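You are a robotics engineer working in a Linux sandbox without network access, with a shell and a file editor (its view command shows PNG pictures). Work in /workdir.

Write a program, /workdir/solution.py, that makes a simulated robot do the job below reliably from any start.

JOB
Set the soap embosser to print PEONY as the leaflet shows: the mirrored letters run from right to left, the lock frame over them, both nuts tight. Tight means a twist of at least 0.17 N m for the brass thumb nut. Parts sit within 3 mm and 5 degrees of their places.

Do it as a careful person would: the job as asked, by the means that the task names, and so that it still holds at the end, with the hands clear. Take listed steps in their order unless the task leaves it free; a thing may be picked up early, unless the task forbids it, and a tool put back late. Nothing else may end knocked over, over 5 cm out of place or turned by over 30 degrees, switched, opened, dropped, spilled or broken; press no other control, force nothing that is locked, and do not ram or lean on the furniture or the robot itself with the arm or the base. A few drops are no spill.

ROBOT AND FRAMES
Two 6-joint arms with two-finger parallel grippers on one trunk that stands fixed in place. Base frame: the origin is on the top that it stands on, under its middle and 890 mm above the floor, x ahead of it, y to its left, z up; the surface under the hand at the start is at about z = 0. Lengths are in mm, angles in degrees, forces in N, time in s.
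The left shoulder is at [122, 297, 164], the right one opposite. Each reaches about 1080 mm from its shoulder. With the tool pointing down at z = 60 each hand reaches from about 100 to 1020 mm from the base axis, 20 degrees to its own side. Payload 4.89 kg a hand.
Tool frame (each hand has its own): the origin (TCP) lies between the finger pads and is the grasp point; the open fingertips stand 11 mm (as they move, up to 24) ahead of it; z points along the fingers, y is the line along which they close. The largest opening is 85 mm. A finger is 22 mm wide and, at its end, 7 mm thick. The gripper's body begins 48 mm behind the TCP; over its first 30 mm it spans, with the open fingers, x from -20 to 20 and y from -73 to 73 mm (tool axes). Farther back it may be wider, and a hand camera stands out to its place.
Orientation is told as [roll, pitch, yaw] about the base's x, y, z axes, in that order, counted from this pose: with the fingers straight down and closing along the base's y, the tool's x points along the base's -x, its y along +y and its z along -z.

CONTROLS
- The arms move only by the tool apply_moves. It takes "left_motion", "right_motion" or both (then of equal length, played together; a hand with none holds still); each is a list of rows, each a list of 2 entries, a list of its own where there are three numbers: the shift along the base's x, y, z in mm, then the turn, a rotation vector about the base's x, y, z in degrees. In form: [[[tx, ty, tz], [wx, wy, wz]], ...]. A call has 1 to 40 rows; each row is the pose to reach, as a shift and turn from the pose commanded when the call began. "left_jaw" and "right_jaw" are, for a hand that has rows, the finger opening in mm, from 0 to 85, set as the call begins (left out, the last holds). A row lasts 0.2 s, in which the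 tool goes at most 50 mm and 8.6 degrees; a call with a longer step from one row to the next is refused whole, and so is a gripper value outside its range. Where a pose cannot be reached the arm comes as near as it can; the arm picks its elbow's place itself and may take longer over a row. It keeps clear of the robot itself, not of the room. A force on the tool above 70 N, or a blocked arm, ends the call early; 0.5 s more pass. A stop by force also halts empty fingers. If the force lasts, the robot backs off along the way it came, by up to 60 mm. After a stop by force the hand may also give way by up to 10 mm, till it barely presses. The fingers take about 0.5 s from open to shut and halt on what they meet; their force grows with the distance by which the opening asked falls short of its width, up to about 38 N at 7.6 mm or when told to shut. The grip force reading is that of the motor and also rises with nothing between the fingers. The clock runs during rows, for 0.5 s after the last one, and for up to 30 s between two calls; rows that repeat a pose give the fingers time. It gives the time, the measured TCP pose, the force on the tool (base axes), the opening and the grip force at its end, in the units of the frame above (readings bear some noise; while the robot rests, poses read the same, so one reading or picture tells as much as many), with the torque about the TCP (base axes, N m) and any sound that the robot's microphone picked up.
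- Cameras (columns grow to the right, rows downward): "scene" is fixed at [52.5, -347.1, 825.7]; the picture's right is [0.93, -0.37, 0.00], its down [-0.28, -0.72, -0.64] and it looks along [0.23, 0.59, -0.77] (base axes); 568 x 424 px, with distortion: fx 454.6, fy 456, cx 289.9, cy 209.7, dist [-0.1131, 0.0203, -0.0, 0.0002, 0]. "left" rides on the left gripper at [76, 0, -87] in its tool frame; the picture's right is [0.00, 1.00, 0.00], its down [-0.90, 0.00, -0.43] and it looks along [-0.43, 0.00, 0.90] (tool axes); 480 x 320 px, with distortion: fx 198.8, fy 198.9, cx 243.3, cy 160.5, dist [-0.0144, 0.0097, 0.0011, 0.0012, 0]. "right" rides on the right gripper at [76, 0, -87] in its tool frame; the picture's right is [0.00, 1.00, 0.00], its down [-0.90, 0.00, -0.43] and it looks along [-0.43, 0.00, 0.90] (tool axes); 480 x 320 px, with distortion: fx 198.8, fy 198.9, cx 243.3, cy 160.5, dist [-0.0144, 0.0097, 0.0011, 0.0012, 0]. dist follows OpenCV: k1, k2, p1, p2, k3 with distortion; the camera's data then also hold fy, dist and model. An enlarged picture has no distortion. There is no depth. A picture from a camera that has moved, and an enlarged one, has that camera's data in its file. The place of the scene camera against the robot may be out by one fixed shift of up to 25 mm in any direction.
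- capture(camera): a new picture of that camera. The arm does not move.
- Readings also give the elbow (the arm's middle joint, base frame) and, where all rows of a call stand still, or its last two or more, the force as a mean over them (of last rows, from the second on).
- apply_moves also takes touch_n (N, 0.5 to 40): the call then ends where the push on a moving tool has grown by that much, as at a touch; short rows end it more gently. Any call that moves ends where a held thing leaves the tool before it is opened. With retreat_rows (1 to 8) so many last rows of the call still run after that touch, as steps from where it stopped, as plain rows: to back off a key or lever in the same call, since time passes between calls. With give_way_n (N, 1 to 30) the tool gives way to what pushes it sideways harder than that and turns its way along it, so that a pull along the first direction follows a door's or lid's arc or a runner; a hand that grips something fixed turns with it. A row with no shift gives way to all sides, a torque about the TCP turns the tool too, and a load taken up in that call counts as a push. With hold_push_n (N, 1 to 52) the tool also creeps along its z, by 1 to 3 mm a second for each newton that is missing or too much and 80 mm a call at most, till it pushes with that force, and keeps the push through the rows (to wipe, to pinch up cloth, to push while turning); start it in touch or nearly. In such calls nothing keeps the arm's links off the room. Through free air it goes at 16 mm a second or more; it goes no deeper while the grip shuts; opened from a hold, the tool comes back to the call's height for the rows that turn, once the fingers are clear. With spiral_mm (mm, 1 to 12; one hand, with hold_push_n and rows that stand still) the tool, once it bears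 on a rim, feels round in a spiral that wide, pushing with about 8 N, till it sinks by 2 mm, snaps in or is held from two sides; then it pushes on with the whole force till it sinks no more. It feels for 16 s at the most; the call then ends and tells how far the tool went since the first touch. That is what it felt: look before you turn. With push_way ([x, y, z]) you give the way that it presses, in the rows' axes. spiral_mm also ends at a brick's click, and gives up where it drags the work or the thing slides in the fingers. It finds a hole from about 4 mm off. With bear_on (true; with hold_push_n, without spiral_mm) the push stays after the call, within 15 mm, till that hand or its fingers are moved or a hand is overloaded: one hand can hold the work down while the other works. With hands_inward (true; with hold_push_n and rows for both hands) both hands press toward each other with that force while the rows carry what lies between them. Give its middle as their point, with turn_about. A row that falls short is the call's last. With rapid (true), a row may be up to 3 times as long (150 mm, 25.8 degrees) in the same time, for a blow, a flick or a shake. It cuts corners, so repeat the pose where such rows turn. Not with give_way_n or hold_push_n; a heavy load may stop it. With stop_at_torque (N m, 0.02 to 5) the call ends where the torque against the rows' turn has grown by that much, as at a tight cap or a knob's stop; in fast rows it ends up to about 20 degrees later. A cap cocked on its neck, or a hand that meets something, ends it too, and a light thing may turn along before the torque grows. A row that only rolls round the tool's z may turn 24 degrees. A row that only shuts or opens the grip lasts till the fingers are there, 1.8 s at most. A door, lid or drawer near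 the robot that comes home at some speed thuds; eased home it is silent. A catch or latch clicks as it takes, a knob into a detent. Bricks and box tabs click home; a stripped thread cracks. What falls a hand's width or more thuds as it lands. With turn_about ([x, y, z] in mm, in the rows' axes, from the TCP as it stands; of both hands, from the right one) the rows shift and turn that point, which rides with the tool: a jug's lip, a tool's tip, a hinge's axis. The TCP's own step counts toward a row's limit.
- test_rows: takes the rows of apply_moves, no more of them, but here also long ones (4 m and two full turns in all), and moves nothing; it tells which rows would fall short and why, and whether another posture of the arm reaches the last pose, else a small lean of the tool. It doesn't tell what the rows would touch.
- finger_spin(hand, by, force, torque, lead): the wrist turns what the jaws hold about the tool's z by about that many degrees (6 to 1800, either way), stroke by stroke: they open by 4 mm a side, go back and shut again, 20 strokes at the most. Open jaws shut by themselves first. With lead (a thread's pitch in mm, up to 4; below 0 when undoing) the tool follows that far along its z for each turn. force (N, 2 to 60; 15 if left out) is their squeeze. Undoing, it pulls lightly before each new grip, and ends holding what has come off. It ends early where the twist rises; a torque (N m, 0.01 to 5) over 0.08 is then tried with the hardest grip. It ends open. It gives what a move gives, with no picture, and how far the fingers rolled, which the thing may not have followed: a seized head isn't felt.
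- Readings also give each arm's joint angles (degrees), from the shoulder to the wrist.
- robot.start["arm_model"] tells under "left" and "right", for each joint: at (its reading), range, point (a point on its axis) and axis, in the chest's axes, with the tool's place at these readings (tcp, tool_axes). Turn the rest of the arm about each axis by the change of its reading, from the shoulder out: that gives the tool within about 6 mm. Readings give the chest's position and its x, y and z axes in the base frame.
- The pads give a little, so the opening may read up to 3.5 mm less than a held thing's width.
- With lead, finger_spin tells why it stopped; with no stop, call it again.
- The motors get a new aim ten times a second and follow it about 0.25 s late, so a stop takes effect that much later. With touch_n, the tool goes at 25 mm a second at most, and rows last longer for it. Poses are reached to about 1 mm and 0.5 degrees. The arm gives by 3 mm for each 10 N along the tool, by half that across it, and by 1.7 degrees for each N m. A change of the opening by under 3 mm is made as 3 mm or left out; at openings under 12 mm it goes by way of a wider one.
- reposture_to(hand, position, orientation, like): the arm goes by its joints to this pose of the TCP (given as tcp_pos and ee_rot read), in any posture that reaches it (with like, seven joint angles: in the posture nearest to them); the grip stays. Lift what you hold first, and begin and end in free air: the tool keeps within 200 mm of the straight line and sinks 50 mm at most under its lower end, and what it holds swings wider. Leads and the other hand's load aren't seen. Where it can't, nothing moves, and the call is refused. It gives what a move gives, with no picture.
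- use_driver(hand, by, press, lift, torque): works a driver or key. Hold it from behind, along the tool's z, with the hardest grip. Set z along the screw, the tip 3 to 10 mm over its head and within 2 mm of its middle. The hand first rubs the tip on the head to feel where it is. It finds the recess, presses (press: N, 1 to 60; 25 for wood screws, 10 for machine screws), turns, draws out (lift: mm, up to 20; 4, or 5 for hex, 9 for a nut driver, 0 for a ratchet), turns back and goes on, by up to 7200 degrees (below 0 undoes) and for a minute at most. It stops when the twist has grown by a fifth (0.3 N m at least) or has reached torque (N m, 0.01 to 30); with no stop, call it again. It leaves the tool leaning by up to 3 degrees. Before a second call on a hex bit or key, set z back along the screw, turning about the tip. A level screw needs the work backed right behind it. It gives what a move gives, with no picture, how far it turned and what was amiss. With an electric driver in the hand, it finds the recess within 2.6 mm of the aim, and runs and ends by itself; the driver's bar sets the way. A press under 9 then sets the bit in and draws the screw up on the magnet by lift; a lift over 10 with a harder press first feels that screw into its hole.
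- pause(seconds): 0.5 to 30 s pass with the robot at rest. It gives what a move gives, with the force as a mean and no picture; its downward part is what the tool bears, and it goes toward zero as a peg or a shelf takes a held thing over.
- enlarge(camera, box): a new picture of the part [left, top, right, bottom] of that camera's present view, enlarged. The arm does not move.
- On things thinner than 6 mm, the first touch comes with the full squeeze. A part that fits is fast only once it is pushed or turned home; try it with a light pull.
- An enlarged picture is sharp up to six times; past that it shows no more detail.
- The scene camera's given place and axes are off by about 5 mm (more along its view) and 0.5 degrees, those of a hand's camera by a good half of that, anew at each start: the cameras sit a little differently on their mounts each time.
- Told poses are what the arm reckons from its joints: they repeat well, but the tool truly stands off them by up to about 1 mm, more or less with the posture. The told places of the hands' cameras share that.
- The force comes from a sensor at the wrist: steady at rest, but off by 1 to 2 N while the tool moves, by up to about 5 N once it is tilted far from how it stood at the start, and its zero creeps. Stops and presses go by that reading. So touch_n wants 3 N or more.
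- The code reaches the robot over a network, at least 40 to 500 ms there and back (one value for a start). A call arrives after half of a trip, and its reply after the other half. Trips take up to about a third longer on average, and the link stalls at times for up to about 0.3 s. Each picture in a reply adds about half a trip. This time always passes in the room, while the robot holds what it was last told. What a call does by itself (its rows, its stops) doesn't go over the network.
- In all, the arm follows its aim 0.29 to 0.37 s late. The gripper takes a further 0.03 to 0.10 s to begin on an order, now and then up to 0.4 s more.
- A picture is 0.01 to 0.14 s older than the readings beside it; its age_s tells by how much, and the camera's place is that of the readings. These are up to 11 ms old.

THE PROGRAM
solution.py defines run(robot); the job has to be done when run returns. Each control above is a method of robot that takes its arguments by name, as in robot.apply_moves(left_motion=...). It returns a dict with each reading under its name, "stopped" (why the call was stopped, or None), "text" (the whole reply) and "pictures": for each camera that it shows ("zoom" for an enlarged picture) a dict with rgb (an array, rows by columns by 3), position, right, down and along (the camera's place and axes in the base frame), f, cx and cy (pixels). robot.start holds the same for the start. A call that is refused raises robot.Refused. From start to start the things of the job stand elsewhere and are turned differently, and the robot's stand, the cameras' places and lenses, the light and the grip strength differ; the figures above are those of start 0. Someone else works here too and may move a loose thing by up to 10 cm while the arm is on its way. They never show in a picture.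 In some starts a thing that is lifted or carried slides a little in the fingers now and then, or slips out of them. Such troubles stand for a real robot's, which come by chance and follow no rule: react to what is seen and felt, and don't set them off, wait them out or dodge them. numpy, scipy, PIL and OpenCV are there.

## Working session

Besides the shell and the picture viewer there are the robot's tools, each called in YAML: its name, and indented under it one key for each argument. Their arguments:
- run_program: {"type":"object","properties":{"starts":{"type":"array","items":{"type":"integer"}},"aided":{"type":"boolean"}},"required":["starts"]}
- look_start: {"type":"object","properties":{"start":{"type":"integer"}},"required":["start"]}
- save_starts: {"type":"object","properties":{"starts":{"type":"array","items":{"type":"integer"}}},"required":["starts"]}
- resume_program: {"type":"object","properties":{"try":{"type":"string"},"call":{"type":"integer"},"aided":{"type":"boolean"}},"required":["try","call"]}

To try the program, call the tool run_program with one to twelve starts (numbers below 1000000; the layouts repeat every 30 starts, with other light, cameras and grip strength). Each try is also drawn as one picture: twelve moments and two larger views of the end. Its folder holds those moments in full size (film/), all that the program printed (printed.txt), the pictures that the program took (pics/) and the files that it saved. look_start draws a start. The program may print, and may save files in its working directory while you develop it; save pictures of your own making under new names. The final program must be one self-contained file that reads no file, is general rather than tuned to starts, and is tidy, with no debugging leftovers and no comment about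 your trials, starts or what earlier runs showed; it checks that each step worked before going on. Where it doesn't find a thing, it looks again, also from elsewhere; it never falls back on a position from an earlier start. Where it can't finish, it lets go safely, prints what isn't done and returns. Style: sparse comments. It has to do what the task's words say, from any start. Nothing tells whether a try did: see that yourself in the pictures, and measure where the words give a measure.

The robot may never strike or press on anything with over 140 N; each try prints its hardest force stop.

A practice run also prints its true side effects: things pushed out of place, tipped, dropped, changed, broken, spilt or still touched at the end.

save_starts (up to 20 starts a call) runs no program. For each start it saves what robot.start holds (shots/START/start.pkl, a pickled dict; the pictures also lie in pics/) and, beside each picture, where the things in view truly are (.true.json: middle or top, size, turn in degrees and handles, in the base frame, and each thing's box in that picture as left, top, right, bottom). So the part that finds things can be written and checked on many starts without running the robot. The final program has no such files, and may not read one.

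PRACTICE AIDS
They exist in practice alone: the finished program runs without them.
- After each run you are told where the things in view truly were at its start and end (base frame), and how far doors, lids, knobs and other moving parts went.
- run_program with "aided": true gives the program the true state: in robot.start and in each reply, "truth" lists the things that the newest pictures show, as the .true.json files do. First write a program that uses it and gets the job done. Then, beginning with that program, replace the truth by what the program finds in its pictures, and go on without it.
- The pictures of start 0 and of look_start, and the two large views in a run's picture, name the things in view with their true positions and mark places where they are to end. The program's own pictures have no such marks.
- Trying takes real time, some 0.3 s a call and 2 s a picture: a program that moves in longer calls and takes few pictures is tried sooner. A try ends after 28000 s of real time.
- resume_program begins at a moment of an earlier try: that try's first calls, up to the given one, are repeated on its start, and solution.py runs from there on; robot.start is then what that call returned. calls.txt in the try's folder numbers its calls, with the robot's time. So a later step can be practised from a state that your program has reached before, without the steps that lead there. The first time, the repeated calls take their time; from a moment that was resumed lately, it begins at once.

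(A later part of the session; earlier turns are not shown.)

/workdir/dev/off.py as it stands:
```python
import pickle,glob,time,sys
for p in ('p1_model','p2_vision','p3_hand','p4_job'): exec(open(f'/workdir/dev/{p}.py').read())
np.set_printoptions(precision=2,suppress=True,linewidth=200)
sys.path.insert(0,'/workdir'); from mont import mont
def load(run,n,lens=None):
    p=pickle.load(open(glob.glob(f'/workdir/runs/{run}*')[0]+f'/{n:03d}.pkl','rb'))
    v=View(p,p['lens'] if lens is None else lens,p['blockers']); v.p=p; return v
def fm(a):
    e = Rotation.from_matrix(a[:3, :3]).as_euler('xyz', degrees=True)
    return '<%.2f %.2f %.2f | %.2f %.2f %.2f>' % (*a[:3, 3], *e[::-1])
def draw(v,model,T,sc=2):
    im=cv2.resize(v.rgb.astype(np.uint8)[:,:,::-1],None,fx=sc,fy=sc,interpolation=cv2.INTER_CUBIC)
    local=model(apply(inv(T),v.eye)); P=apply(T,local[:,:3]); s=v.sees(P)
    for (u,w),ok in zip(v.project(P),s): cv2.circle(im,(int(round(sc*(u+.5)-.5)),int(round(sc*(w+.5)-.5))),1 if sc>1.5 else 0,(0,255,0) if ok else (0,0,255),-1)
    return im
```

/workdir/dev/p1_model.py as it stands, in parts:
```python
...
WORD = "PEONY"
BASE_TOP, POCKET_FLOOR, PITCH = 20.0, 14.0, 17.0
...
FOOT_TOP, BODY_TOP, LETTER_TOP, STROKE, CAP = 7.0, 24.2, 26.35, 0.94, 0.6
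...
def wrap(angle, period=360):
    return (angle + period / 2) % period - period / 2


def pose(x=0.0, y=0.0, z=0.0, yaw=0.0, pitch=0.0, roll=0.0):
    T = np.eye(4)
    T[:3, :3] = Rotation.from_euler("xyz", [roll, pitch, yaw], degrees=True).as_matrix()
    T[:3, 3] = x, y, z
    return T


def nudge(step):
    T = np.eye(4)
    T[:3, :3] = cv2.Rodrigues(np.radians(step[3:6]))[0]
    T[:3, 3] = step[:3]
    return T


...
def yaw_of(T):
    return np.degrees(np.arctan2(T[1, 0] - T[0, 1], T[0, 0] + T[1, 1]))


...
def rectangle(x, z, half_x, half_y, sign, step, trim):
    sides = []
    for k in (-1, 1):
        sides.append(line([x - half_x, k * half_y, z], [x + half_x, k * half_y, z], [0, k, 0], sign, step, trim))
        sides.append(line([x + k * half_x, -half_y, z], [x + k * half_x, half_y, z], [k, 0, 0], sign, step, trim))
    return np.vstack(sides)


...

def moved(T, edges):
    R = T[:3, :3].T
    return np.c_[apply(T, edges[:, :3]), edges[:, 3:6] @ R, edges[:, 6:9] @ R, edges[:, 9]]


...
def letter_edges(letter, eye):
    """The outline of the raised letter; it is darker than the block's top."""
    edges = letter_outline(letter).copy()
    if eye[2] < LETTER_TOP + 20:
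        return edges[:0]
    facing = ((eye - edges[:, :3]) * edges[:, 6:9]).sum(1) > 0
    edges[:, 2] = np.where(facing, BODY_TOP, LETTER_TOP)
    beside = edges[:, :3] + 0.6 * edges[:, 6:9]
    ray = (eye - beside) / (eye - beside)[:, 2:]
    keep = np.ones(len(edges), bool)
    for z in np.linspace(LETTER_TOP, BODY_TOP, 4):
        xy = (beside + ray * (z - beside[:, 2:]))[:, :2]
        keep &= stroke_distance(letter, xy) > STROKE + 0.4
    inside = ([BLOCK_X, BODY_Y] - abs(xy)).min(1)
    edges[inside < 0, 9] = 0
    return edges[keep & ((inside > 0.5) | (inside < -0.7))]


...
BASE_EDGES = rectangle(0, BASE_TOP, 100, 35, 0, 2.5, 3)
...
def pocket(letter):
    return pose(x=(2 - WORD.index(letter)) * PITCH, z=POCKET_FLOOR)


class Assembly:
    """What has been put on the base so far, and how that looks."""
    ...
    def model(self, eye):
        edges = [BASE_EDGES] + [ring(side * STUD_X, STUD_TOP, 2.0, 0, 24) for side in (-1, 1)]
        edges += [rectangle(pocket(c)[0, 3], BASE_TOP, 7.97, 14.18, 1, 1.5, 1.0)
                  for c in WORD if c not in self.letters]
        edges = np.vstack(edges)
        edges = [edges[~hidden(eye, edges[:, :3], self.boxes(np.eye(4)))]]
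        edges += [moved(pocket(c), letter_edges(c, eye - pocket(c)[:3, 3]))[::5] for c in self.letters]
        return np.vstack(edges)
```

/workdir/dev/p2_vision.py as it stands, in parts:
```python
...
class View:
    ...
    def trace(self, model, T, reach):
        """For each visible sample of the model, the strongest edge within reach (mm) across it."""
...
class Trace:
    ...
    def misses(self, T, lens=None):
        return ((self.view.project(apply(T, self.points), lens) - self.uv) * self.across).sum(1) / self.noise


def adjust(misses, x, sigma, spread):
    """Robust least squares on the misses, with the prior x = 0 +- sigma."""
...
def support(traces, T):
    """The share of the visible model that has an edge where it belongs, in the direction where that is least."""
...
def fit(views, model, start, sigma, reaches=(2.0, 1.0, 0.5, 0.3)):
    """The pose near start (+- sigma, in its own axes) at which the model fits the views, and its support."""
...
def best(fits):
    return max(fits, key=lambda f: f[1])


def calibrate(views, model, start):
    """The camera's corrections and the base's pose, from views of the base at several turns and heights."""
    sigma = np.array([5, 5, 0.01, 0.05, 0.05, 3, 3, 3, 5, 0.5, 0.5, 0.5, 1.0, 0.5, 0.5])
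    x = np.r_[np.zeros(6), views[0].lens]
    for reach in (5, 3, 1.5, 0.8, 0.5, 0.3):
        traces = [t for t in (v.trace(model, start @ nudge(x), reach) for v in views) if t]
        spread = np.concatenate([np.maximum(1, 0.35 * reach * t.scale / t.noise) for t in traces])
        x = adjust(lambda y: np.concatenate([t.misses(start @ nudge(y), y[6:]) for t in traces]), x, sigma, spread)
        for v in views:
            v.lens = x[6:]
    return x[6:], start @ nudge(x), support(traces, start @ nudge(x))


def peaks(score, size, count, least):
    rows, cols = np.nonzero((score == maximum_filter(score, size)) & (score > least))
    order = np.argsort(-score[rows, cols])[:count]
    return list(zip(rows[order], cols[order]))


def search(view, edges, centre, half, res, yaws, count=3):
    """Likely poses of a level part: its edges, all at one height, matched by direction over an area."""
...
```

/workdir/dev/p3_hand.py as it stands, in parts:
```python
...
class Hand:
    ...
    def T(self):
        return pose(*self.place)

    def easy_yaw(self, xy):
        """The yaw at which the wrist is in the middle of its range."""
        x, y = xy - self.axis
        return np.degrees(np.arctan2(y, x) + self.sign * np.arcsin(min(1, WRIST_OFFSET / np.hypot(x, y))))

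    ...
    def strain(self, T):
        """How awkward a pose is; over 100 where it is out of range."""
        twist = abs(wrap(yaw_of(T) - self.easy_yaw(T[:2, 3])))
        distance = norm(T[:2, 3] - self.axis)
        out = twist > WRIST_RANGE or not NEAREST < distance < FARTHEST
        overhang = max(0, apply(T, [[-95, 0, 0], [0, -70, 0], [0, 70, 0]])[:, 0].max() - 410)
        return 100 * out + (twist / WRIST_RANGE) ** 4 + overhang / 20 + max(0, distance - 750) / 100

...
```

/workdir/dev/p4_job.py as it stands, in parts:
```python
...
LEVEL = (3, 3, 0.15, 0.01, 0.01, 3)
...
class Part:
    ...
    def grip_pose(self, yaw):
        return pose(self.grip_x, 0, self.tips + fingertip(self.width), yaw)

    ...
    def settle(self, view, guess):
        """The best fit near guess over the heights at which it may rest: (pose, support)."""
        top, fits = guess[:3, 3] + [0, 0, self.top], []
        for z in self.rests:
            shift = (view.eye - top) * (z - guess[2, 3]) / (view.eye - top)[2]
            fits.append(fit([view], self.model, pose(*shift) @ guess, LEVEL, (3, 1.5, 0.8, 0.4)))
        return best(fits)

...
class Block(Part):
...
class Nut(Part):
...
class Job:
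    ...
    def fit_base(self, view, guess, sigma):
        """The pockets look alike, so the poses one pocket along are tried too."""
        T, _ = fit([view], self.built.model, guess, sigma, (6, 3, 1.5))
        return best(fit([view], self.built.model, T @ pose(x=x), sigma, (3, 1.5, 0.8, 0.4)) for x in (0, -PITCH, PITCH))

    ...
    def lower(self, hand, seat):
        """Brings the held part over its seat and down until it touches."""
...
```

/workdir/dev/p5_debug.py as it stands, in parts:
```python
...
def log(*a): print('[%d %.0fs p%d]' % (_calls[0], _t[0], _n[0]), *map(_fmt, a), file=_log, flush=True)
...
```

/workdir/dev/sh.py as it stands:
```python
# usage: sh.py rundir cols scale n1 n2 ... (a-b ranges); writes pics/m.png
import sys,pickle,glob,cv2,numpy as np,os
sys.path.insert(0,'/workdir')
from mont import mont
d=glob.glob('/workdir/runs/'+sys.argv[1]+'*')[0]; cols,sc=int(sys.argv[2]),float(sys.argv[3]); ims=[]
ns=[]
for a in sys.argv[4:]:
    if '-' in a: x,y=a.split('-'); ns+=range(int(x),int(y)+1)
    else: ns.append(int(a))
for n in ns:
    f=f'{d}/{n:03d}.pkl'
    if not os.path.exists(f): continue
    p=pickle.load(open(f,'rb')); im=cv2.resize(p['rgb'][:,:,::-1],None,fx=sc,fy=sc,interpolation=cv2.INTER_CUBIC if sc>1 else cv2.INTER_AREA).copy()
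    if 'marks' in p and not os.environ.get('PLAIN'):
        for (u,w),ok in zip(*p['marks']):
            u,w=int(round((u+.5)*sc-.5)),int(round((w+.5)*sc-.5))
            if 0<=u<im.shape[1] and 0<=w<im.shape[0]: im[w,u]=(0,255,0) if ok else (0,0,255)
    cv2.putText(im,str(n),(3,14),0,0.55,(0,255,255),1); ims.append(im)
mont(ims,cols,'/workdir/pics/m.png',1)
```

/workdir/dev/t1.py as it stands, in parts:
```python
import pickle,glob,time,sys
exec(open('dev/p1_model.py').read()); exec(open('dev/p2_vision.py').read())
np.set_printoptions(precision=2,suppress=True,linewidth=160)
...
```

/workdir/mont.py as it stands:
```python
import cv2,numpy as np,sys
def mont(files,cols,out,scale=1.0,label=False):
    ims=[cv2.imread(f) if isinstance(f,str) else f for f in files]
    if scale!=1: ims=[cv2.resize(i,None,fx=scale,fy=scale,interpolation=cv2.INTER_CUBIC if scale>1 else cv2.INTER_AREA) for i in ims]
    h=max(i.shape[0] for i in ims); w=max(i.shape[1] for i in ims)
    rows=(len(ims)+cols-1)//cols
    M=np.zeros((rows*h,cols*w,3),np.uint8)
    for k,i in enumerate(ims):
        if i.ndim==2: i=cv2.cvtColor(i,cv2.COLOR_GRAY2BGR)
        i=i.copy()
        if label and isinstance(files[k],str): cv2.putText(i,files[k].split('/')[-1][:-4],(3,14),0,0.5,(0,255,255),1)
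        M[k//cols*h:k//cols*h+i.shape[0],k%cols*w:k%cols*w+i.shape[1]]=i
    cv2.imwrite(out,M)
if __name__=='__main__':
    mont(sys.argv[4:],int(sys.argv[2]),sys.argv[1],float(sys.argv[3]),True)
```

```bash
cd /workdir && grep "find letter E\|grip \|calibrated" runs/025_start0/log.txt | cut -c1-200 | head -6; sed -n '48,66p' runs/025_start0/calls.txt | tr '\n' ';'; echo; grep -h "check_hold\|lowered\|spiral" runs/025_start2/log.txt | cut -c1-200 | head -24; grep -h "sight_base" runs/025_start2/log.txt | tail -13 | head -5;  grep "calibrated\|] base" runs/025_start4/log.txt | cut -c1-200; cat > dev/t6.py <<'E'
exec(open('/workdir/dev/off.py').read())
class H(Hand):
    def __init__(s,sign): s.sign=sign; s.axis=np.array([60,420.*sign])
for sg in (1,-1):
  h=H(sg)
  for g in (0,180):
    take=pose(289,413,8,25)@Block('E').grip_pose(g); put=pose(273,97,0,-159)@pocket('E')@Block('E').grip_pose(g)
    print(sg,g,[(round(wrap(yaw_of(T)-h.easy_yaw(T[:2,3]))),round(h.strain(T),1),round(norm(T[:2,3]-h.axis))) for T in (take,put)])
E
python dev/t6.py; python dev/sh.py 025_start2 3 1 71 72 17; cp pics/m.png pics/m1.png; python dev/sh.py 025_start4 5 0.8 8-12; python -c "
import cv2,numpy as np
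a,b=cv2.imread('pics/m1.png'),cv2.imread('pics/m.png'); w=max(a.shape[1],b.shape[1])
cv2.imwrite('pics/m.png',np.vstack([np.pad(x,((0,0),(0,w-x.shape[1]),(0,0))) for x in (a,b)]))"
```

```text
[15 40s p7] calibrated right [-1.19  0.62  6.23  0.01  0.07 -0.04  0.29  0.03 -0.19] <273.92 96.78 0.00 | -158.51 -0.05 0.00> 0.84
[28 77s p12] calibrated left [ 2.7   0.38 -2.28 -0.12  0.31  0.    0.29 -0.26 -0.27] <273.57 96.28 0.00 | -158.20 -0.07 0.01> 0.74
[31 83s p14] grip left 0.48 <342.81 333.41 42.19 | -85.75 -0.00 0.00> <244.84 84.80 48.24 | -158.20 -0.07 0.01>
[56 134s p22] find letter E <288.72 412.28 8.00 | 24.00 0.00 0.00> <288.96 412.07 7.97 | 25.29 -0.00 -0.00> 0.86
[61 149s p25] find letter E <288.72 412.28 8.00 | 24.00 0.00 0.00> <287.29 412.63 0.07 | 25.49 -0.00 0.00> 0.94
[66 164s p28] find letter E <288.72 412.28 8.00 | 24.00 0.00 0.00> <288.81 412.22 7.96 | 25.28 -0.00 -0.00> 0.91
48 118.2 s apply_moves;49 119.7 s apply_moves;50 120.1 s enlarge;51 120.8 s enlarge;52 122.3 s apply_moves;53 130.0 s apply_moves;54 130.4 s enlarge;55 134.0 s apply_moves;56 134.4 s enlarge;57 137.1 s enlarge;58 142.9 s apply_moves;59 143.3 s test_rows;60 143.7 s test_rows;61 144.1 s enlarge;62 149.0 s apply_moves;63 149.6 s enlarge;64 152.4 s enlarge;65 158.1 s apply_moves;66 158.6 s test_rows;
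[42 91s p17] check_hold 18.80 <1.12 -0.99 -34.67 | 0.09 0.22 -0.11> 0.78 slid <2.40 -0.89 -36.81 | 0.21 0.80 -0.14> 0.90
[46 101s p18] lowered <0.15 0.27 0.09 | -0.26 0.11 0.29> [0.2, 0.4, 0.8]
[73 152s p29] check_hold 18.80 <-3.33 0.01 -34.18 | 179.81 -0.12 -0.02> 0.93 slid <-3.38 0.13 -33.98 | 179.93 1.99 -0.35> 0.84
[81 164s p30] lowered <-0.08 0.26 -0.06 | -0.03 0.28 -0.12> [0.7, -0.1, 0.4]
[100 201s p36] check_hold 18.80 <3.41 -0.74 -34.71 | 0.26 0.36 0.20> 0.86 slid <4.35 -0.63 -36.27 | 0.27 0.93 0.21> 0.90
[104 210s p37] lowered <0.10 -0.27 -0.05 | 0.05 -0.17 0.01> [0.2, -0.2, 1.5]
[123 248s p44] check_hold 18.80 <2.54 2.28 -34.51 | -0.13 0.00 -0.11> 0.13 slid <3.38 -0.91 -38.58 | 0.12 0.65 -0.15> 0.88
[127 257s p45] lowered <0.26 -0.12 -0.43 | -0.05 0.25 0.05> [0.1, -0.3, 0.9]
[144 284s p51] check_hold 18.80 <2.80 -0.85 -34.50 | 0.29 0.20 -0.30> 0.78 slid <3.81 -0.73 -36.10 | 0.26 0.57 -0.17> 0.78
[148 292s p52] lowered <1.29 0.50 5.58 | 0.45 -0.03 -0.27> [0.6, -0.1, 0.0]
[149 300s p52] spiral <1.42 0.31 1.39 | 0.84 0.07 -0.97> [-0.3, 0.1, 0.3] stopped in row 3 (left hand): it sank and bears again, or is held from two sides; the commanded pose is now the measured one
[169 342s p58] check_hold 40.00 <1.06 -0.52 -24.28 | -0.04 -0.47 -0.15> 0.37 slid <1.82 -0.42 -24.77 | 0.01 -0.11 0.13> 0.96
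[173 352s p59] lowered <-0.26 0.42 -0.76 | -0.00 -0.01 0.13> [0.2, 0.2, 2.5]
[202 390s p69] check_hold 24.40 <-0.14 -0.57 -28.90 | -135.00 0.23 0.23> 0.91 slid <-0.33 -0.62 -28.53 | -135.00 0.32 0.48> 0.93
[207 397s p70] lowered <0.52 -0.83 5.65 | -0.02 -0.05 0.08> [-0.7, -0.7, -0.9]
[237 598s p82] check_hold 24.90 <-0.01 -0.41 -28.48 | -135.00 -0.05 0.09> 0.91 slid <-0.46 -0.46 -27.78 | -135.00 0.14 0.27> 0.94
[242 620s p83] spiral <-3.08 0.20 13.11 | 0.76 -0.05 -0.06> [-1.1, 0.3, 4.4] None
[245 622s p84] check_hold 24.40 <-0.35 -0.66 -28.47 | -135.00 -0.03 0.10> 0.84 slid <-0.94 -0.73 -27.44 | -135.00 0.41 0.49> 0.94
[249 628s p85] lowered <-0.26 -0.12 13.14 | -0.21 -0.03 -0.04> [0.2, -0.3, 0.3]
[250 645s p85] spiral <-1.05 1.63 12.84 | -0.91 0.11 -0.18> [-1.8, 4.0, 6.8] None
[253 647s p86] check_hold 24.40 <-0.54 -0.61 -28.46 | -135.00 -0.01 0.12> 0.83 slid <-1.23 -0.65 -27.28 | -135.00 0.50 0.51> 0.94
[257 653s p87] lowered <0.07 0.15 13.10 | -0.37 -0.36 0.19> [-0.2, -0.3, 0.2]
[258 670s p87] spiral <-2.00 -0.66 12.69 | -0.87 -0.08 0.05> [-3.0, -0.1, 5.2] None
[277 700s p92] check_hold 24.10 <-0.61 -0.63 -30.40 | -135.00 -0.13 0.15> 0.93 slid <-0.61 -0.65 -30.32 | -135.00 -0.01 0.33> 0.93
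[170 342s p59] sight_base <353.55 11.57 0.19 | -95.99 0.00 0.00> 0.90
[176 355s p60] sight_base <353.58 11.56 0.06 | -96.05 0.00 0.00> 0.93
[203 390s p70] sight_base <354.06 11.91 0.05 | -96.18 -0.00 0.00> 0.85
[216 576s p71] sight_base <352.43 9.05 -0.23 | -96.90 0.00 -0.00> 0.87
[238 598s p83] sight_base <353.01 11.70 0.01 | -96.76 -0.00 0.00> 0.80
[5 15s p2] base 0.73 <278.00 -42.00 0.00 | -99.00 0.00 0.00> <277.25 -40.93 2.02 | -97.53 0.00 -0.00>
[15 36s p7] calibrated right [ 0.41  0.18  1.4   0.09 -0.13  0.    0.36 -0.39 -0.26] <277.23 -40.25 0.00 | -97.38 -0.02 -0.02> 0.75
[28 69s p12] calibrated left [ 1.19  0.08  2.97  0.65 -0.16 -0.19 -0.83 -0.02  0.37] <276.79 -40.01 0.00 | -97.47 -0.00 -0.03> 0.20
[32 74s p15] base 0.78 <284.00 -40.00 0.00 | -99.00 0.00 0.00> <283.21 -39.67 0.12 | -97.62 0.00 -0.00>
[42 93s p20] calibrated left [-0.14 -5.18  0.07  0.48 -0.27 -0.05 -0.02 -0.43 -0.69] <277.43 -40.10 0.00 | -97.61 -0.02 -0.02> 0.76
1 0 [(-9, np.float64(100.0), 226), (-121, np.float64(0.3), 384)]
1 180 [(171, np.float64(101.1), 226), (59, np.float64(0.0), 384)]
-1 0 [(-41, np.float64(1.1), 862), (146, np.float64(0.6), 550)]
-1 180 [(139, np.float64(1.6), 862), (-34, np.float64(0.0), 550)]
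```

View /workdir/pics/m.png

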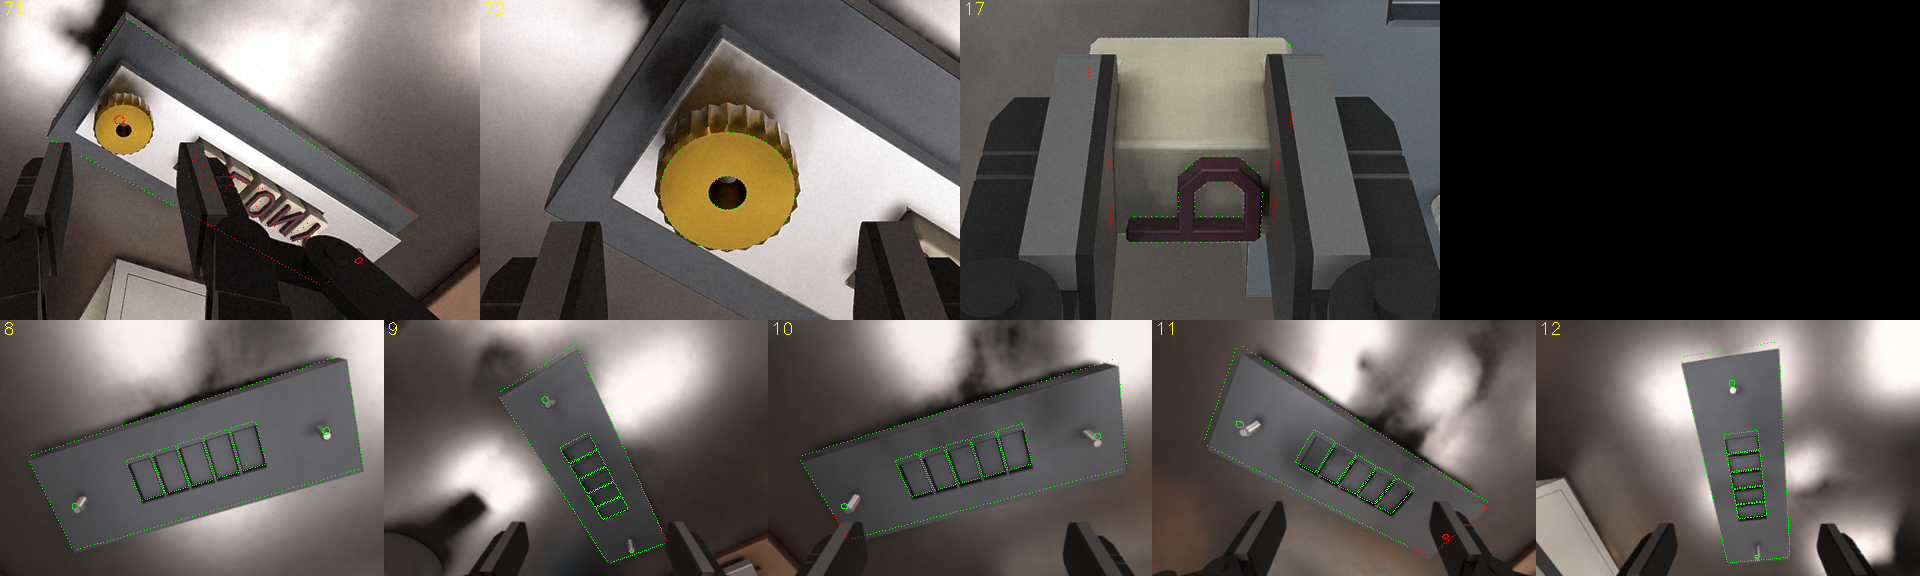

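```bash
cd /workdir && python - <<'E'
s=open('dev/p1_model.py').read()
s=s.replace('''        edges = [BASE_EDGES] + [''','''        lower = rectangle(0, 0.4, 100, 35, 0, 5, 3)
        edges = [BASE_EDGES, lower[facing(lower, eye)]]
        edges += [''')
s=s.replace('''def moved(T, edges):''','''def facing(edges, eye):
    return ((eye - edges[:, :3]) * edges[:, 6:9]).sum(1) > 0


def moved(T, edges):''')
s=s.replace('''    facing = ((eye - edges[:, :3]) * edges[:, 6:9]).sum(1) > 0
    edges[:, 2] = np.where(facing, BODY_TOP, LETTER_TOP)''','''    edges[:, 2] = np.where(facing(edges, eye), BODY_TOP, LETTER_TOP)''')
open('dev/p1_model.py','w').write(s)
s=open('dev/p2_vision.py').read()
a=s.index('def calibrate'); b=s.index('def peaks')
s=s[:a]+'''def fit_base(view, model, guess, sigma):
    """The base has many parallel edges, so the fit is begun from several places."""
    rough, _ = fit([view], model, guess, sigma, (6, 3, 1.5))
    starts = [rough @ pose(x=x) for x in (0, -PITCH, PITCH)] + [guess]
    found = best(fit([view], model, T, sigma, (2, 1.2, 0.7, 0.4)) for T in starts)
    if found[1] < 0.65:
        starts = [guess @ pose(x, y) for x in (-6, 0, 6) for y in (-6, 0, 6)]
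        found = best([found] + [fit([view], model, T, sigma, (3, 1.5, 0.8, 0.4)) for T in starts])
    return found


def calibrate(views, model, start):
    """The camera's corrections and the base's pose, from views of the base at several turns and heights."""
    sigma = np.array([5, 5, 0.01, 0.05, 0.05, 3, 3, 3, 5, 0.5, 0.5, 0.5, 1.0, 0.5, 0.5])
    x = np.r_[np.zeros(6), views[0].lens]
    poses = [fit_base(v, model, start, (5, 5, 6, 0.3, 0.3, 2))[0] for v in views]
    for reach in (1.5, 1.5, 0.8, 0.5, 0.3):
        traces = [t for t in (v.trace(model, T, reach) for v, T in zip(views, poses)) if t]
        if len(traces) < len(views):
            return views[0].lens, start, 0.0
        spread = np.concatenate([np.maximum(1, reach * t.scale / t.noise / 2) for t in traces])
        for factor in (5, 1):
            x = adjust(lambda y: np.concatenate([t.misses(start @ nudge(y), y[6:]) for t in traces]),
                       x, sigma, factor * spread)
        poses = [start @ nudge(x)] * len(views)
        for v in views:
            v.lens = x[6:]
    return x[6:], poses[0], support(traces, poses[0])


'''+s[b:]
open('dev/p2_vision.py','w').write(s)
E
cat > dev/t7.py <<'E'
exec(open('/workdir/dev/off.py').read())
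import re
A=Assembly()
for run,ns,b in (('025_start4',range(8,13),pose(277.23,-40.25,0,-97.38)),('025_start4',range(3,8),pose(277.25,-40.93,0,-97.53)),('025_start0',range(8,13),pose(273.9,96.8,0,-158.5)),('022',range(3,8),pose(268.15,-12.35,0,-32.94)),('022',range(8,13),pose(269,-14.3,0,-33.16))):
    t=time.time(); l,T,s=calibrate([load(run,n,np.zeros(9)) for n in ns],A.model,b); print(run,l,fm(T),round(s,2),round(time.time()-t,1))
for run in ('025_start2','025_start1'):
    L=open(glob.glob(f'runs/{run}*')[0]+'/log.txt').read().split('\n'); A=Assembly(); prev=None; k=0
    for l in L:
        if 'STATE' in l:
            k+=1
            if 3<=k<=7: A.letters.append(WORD[k-3])
            if k==8: A.framed=True
            if k==9: A.nuts.append(1)
        if 'sight_base' in l:
            n=int(re.search(r'p(\d+)\]',l).group(1)); v=load(run,n)
            T,s=fit_base(v,A.model,v.p['asked'][0],LEVEL); D=inv(v.p['fit'])@T
            print(n,'%.1f,%.1f %.2f(%s)'%(D[0,3],D[1,3],s,l[-4:]),end=' | ')
    print()
print([ (n,round(Nut(1).settle(load('023',n),load('023',n).p['fit'])[1],2)) for n in (8,9,12,13,16,17,18,21)],[ (n,round(Nut(1).settle(load('024',n),load('024',n).p['fit'])[1],2)) for n in (3,17,27)])
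E
python dev/t7.py; grep -h "hover\|find" runs/025_start[124]/log.txt | awk '{print $4,$5,$NF}' | tr '\n' ';'
```

```text
025_start4 [-0.44 -5.23  0.16  0.44 -0.16 -0.15 -0.18 -0.45 -0.6 ] <277.40 -39.94 0.00 | -97.50 -0.00 -0.02> 0.72 1.0
025_start4 [ 0.37  0.21  1.81  0.19 -0.18 -0.01  0.09 -0.5  -0.41] <277.22 -40.26 -0.00 | -97.36 -0.01 -0.02> 0.74 1.0
025_start0 [ 2.64  0.29 -2.09 -0.15  0.31 -0.01  0.13 -0.3  -0.25] <273.56 96.26 -0.00 | -158.17 -0.02 0.02> 0.73 1.0
022 [-3.76  0.94 -7.51  0.16  0.11  0.2   0.06 -0.27 -0.48] <269.03 -14.29 0.00 | -33.10 -0.01 -0.00> 0.76 1.0
022 [-0.04 -2.3   5.25 -0.21 -0.18 -0.16  0.18  0.05 -0.22] <268.54 -15.23 0.00 | -33.24 0.01 -0.00> 0.77 0.9
18 0.0,0.0 0.82(0.82) | 19 0.0,-0.0 0.81(0.81) | 30 -0.0,0.1 0.74(0.73) | 31 0.0,0.0 0.74(0.74) | 37 0.0,-0.0 0.89(0.90) | 38 0.0,0.0 0.76(0.77) | 45 0.0,0.1 0.83(0.84) | 46 0.0,-0.0 0.74(0.74) | 52 1.3,0.1 0.75(0.56) | 53 -0.1,0.0 0.87(0.87) | 59 -0.0,-0.0 0.87(0.90) | 60 0.0,0.0 0.93(0.93) | 70 -0.1,0.0 0.59(0.85) | 71 -2.6,0.0 0.85(0.87) | 83 3.9,-6.8 0.59(0.80) | 85 -0.0,0.0 0.70(0.88) | 87 -0.0,-0.0 0.62(0.88) | 93 -0.0,-0.0 0.70(0.90) | 95 -0.0,-0.0 0.63(0.87) | 97 -0.0,-0.0 0.69(0.89) | 103 -0.0,-0.0 0.75(0.89) | 105 -0.0,-0.0 0.70(0.90) | 107 -0.0,-0.0 0.67(0.86) | 
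17 0.0,0.1 0.72(0.72) | 18 0.0,0.0 0.79(0.78) | 24 0.0,0.1 0.81(0.73) | 25 -0.0,0.0 0.78(0.79) | 31 0.0,0.0 0.77(0.75) | 32 0.0,0.0 0.86(0.86) | 42 0.0,-0.1 0.82(0.83) | 43 -0.0,0.0 0.77(0.77) | 49 0.5,0.7 0.79(0.57) | 50 0.2,-0.0 0.86(0.75) | 56 -0.0,0.1 0.82(0.87) | 57 0.0,0.0 0.93(0.93) | 63 0.0,0.0 0.85(0.85) | 64 -0.1,0.0 0.77(0.96) | 70 0.1,0.2 0.73(0.75) | 71 0.1,0.1 0.89(0.86) | 
[(8, np.float64(0.96)), (9, np.float64(0.94)), (12, np.float64(0.96)), (13, np.float64(0.94)), (16, np.float64(0.6)), (17, np.float64(0.63)), (18, np.float64(0.59)), (21, np.float64(0.65))] [(3, np.float64(0.89)), (17, np.float64(0.85)), (27, np.float64(0.87))]
find letter 0.78;hover <358.27 0.97;find letter 0.81;hover <299.20 0.96;find letter 0.81;hover <278.94 0.98;find letter 0.92;hover <341.93 0.00;find letter 0.91;hover <307.85 0.98;find letter 0.92;hover <353.49 0.98;find lock 0.90;hover <343.96 0.90;find nut 0.96;hover <258.08 0.96;find nut 0.96;hover <295.38 0.96;find letter 0.81;hover <343.75 0.94;hover <343.62 0.97;find letter 0.98;hover <295.81 0.00;find letter 0.95;hover <225.97 0.97;find letter 0.96;hover <304.21 0.98;find letter 0.82;hover <336.62 0.92;find letter 0.75;hover <341.19 0.94;find lock 0.92;hover <348.19 0.97;find nut 0.96;hover <256.91 0.96;find nut 0.96;hover <257.27 0.96;find nut 0.43;find nut 0.43;find nut 0.39;find nut 0.37;find nut 0.96;hover <275.00 0.96;find nut 0.96;hover <274.70 0.94;find nut 0.96;hover <275.28 0.96;find letter 0.94;hover <315.01 0.98;find letter 0.83;hover <308.79 0.97;find letter 0.86;hover <272.25 0.98;find letter 0.76;hover <276.82 0.98;find letter 0.78;hover <353.02 0.98;find lock 0.71;hover <344.20 0.65;find nut 0.96;hover <280.30 0.93;find nut 0.96;hover <246.84 0.88;
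```

```bash
cd /workdir && cat > dev/t8.py <<'E'
exec(open('/workdir/dev/off.py').read())
A=Assembly(); A.letters=list(WORD); A.framed=True; ims=[]
for run,n in (('025_start2',70),('025_start2',83),('025_start1',70),('025_start4',67)):
    v=load(run,n); ims.append(draw(v,A.model,v.p['fit'],1.6))
mont(ims,2,'/workdir/pics/m.png',1)
E
python dev/t8.py
```

```text
(no output)
```

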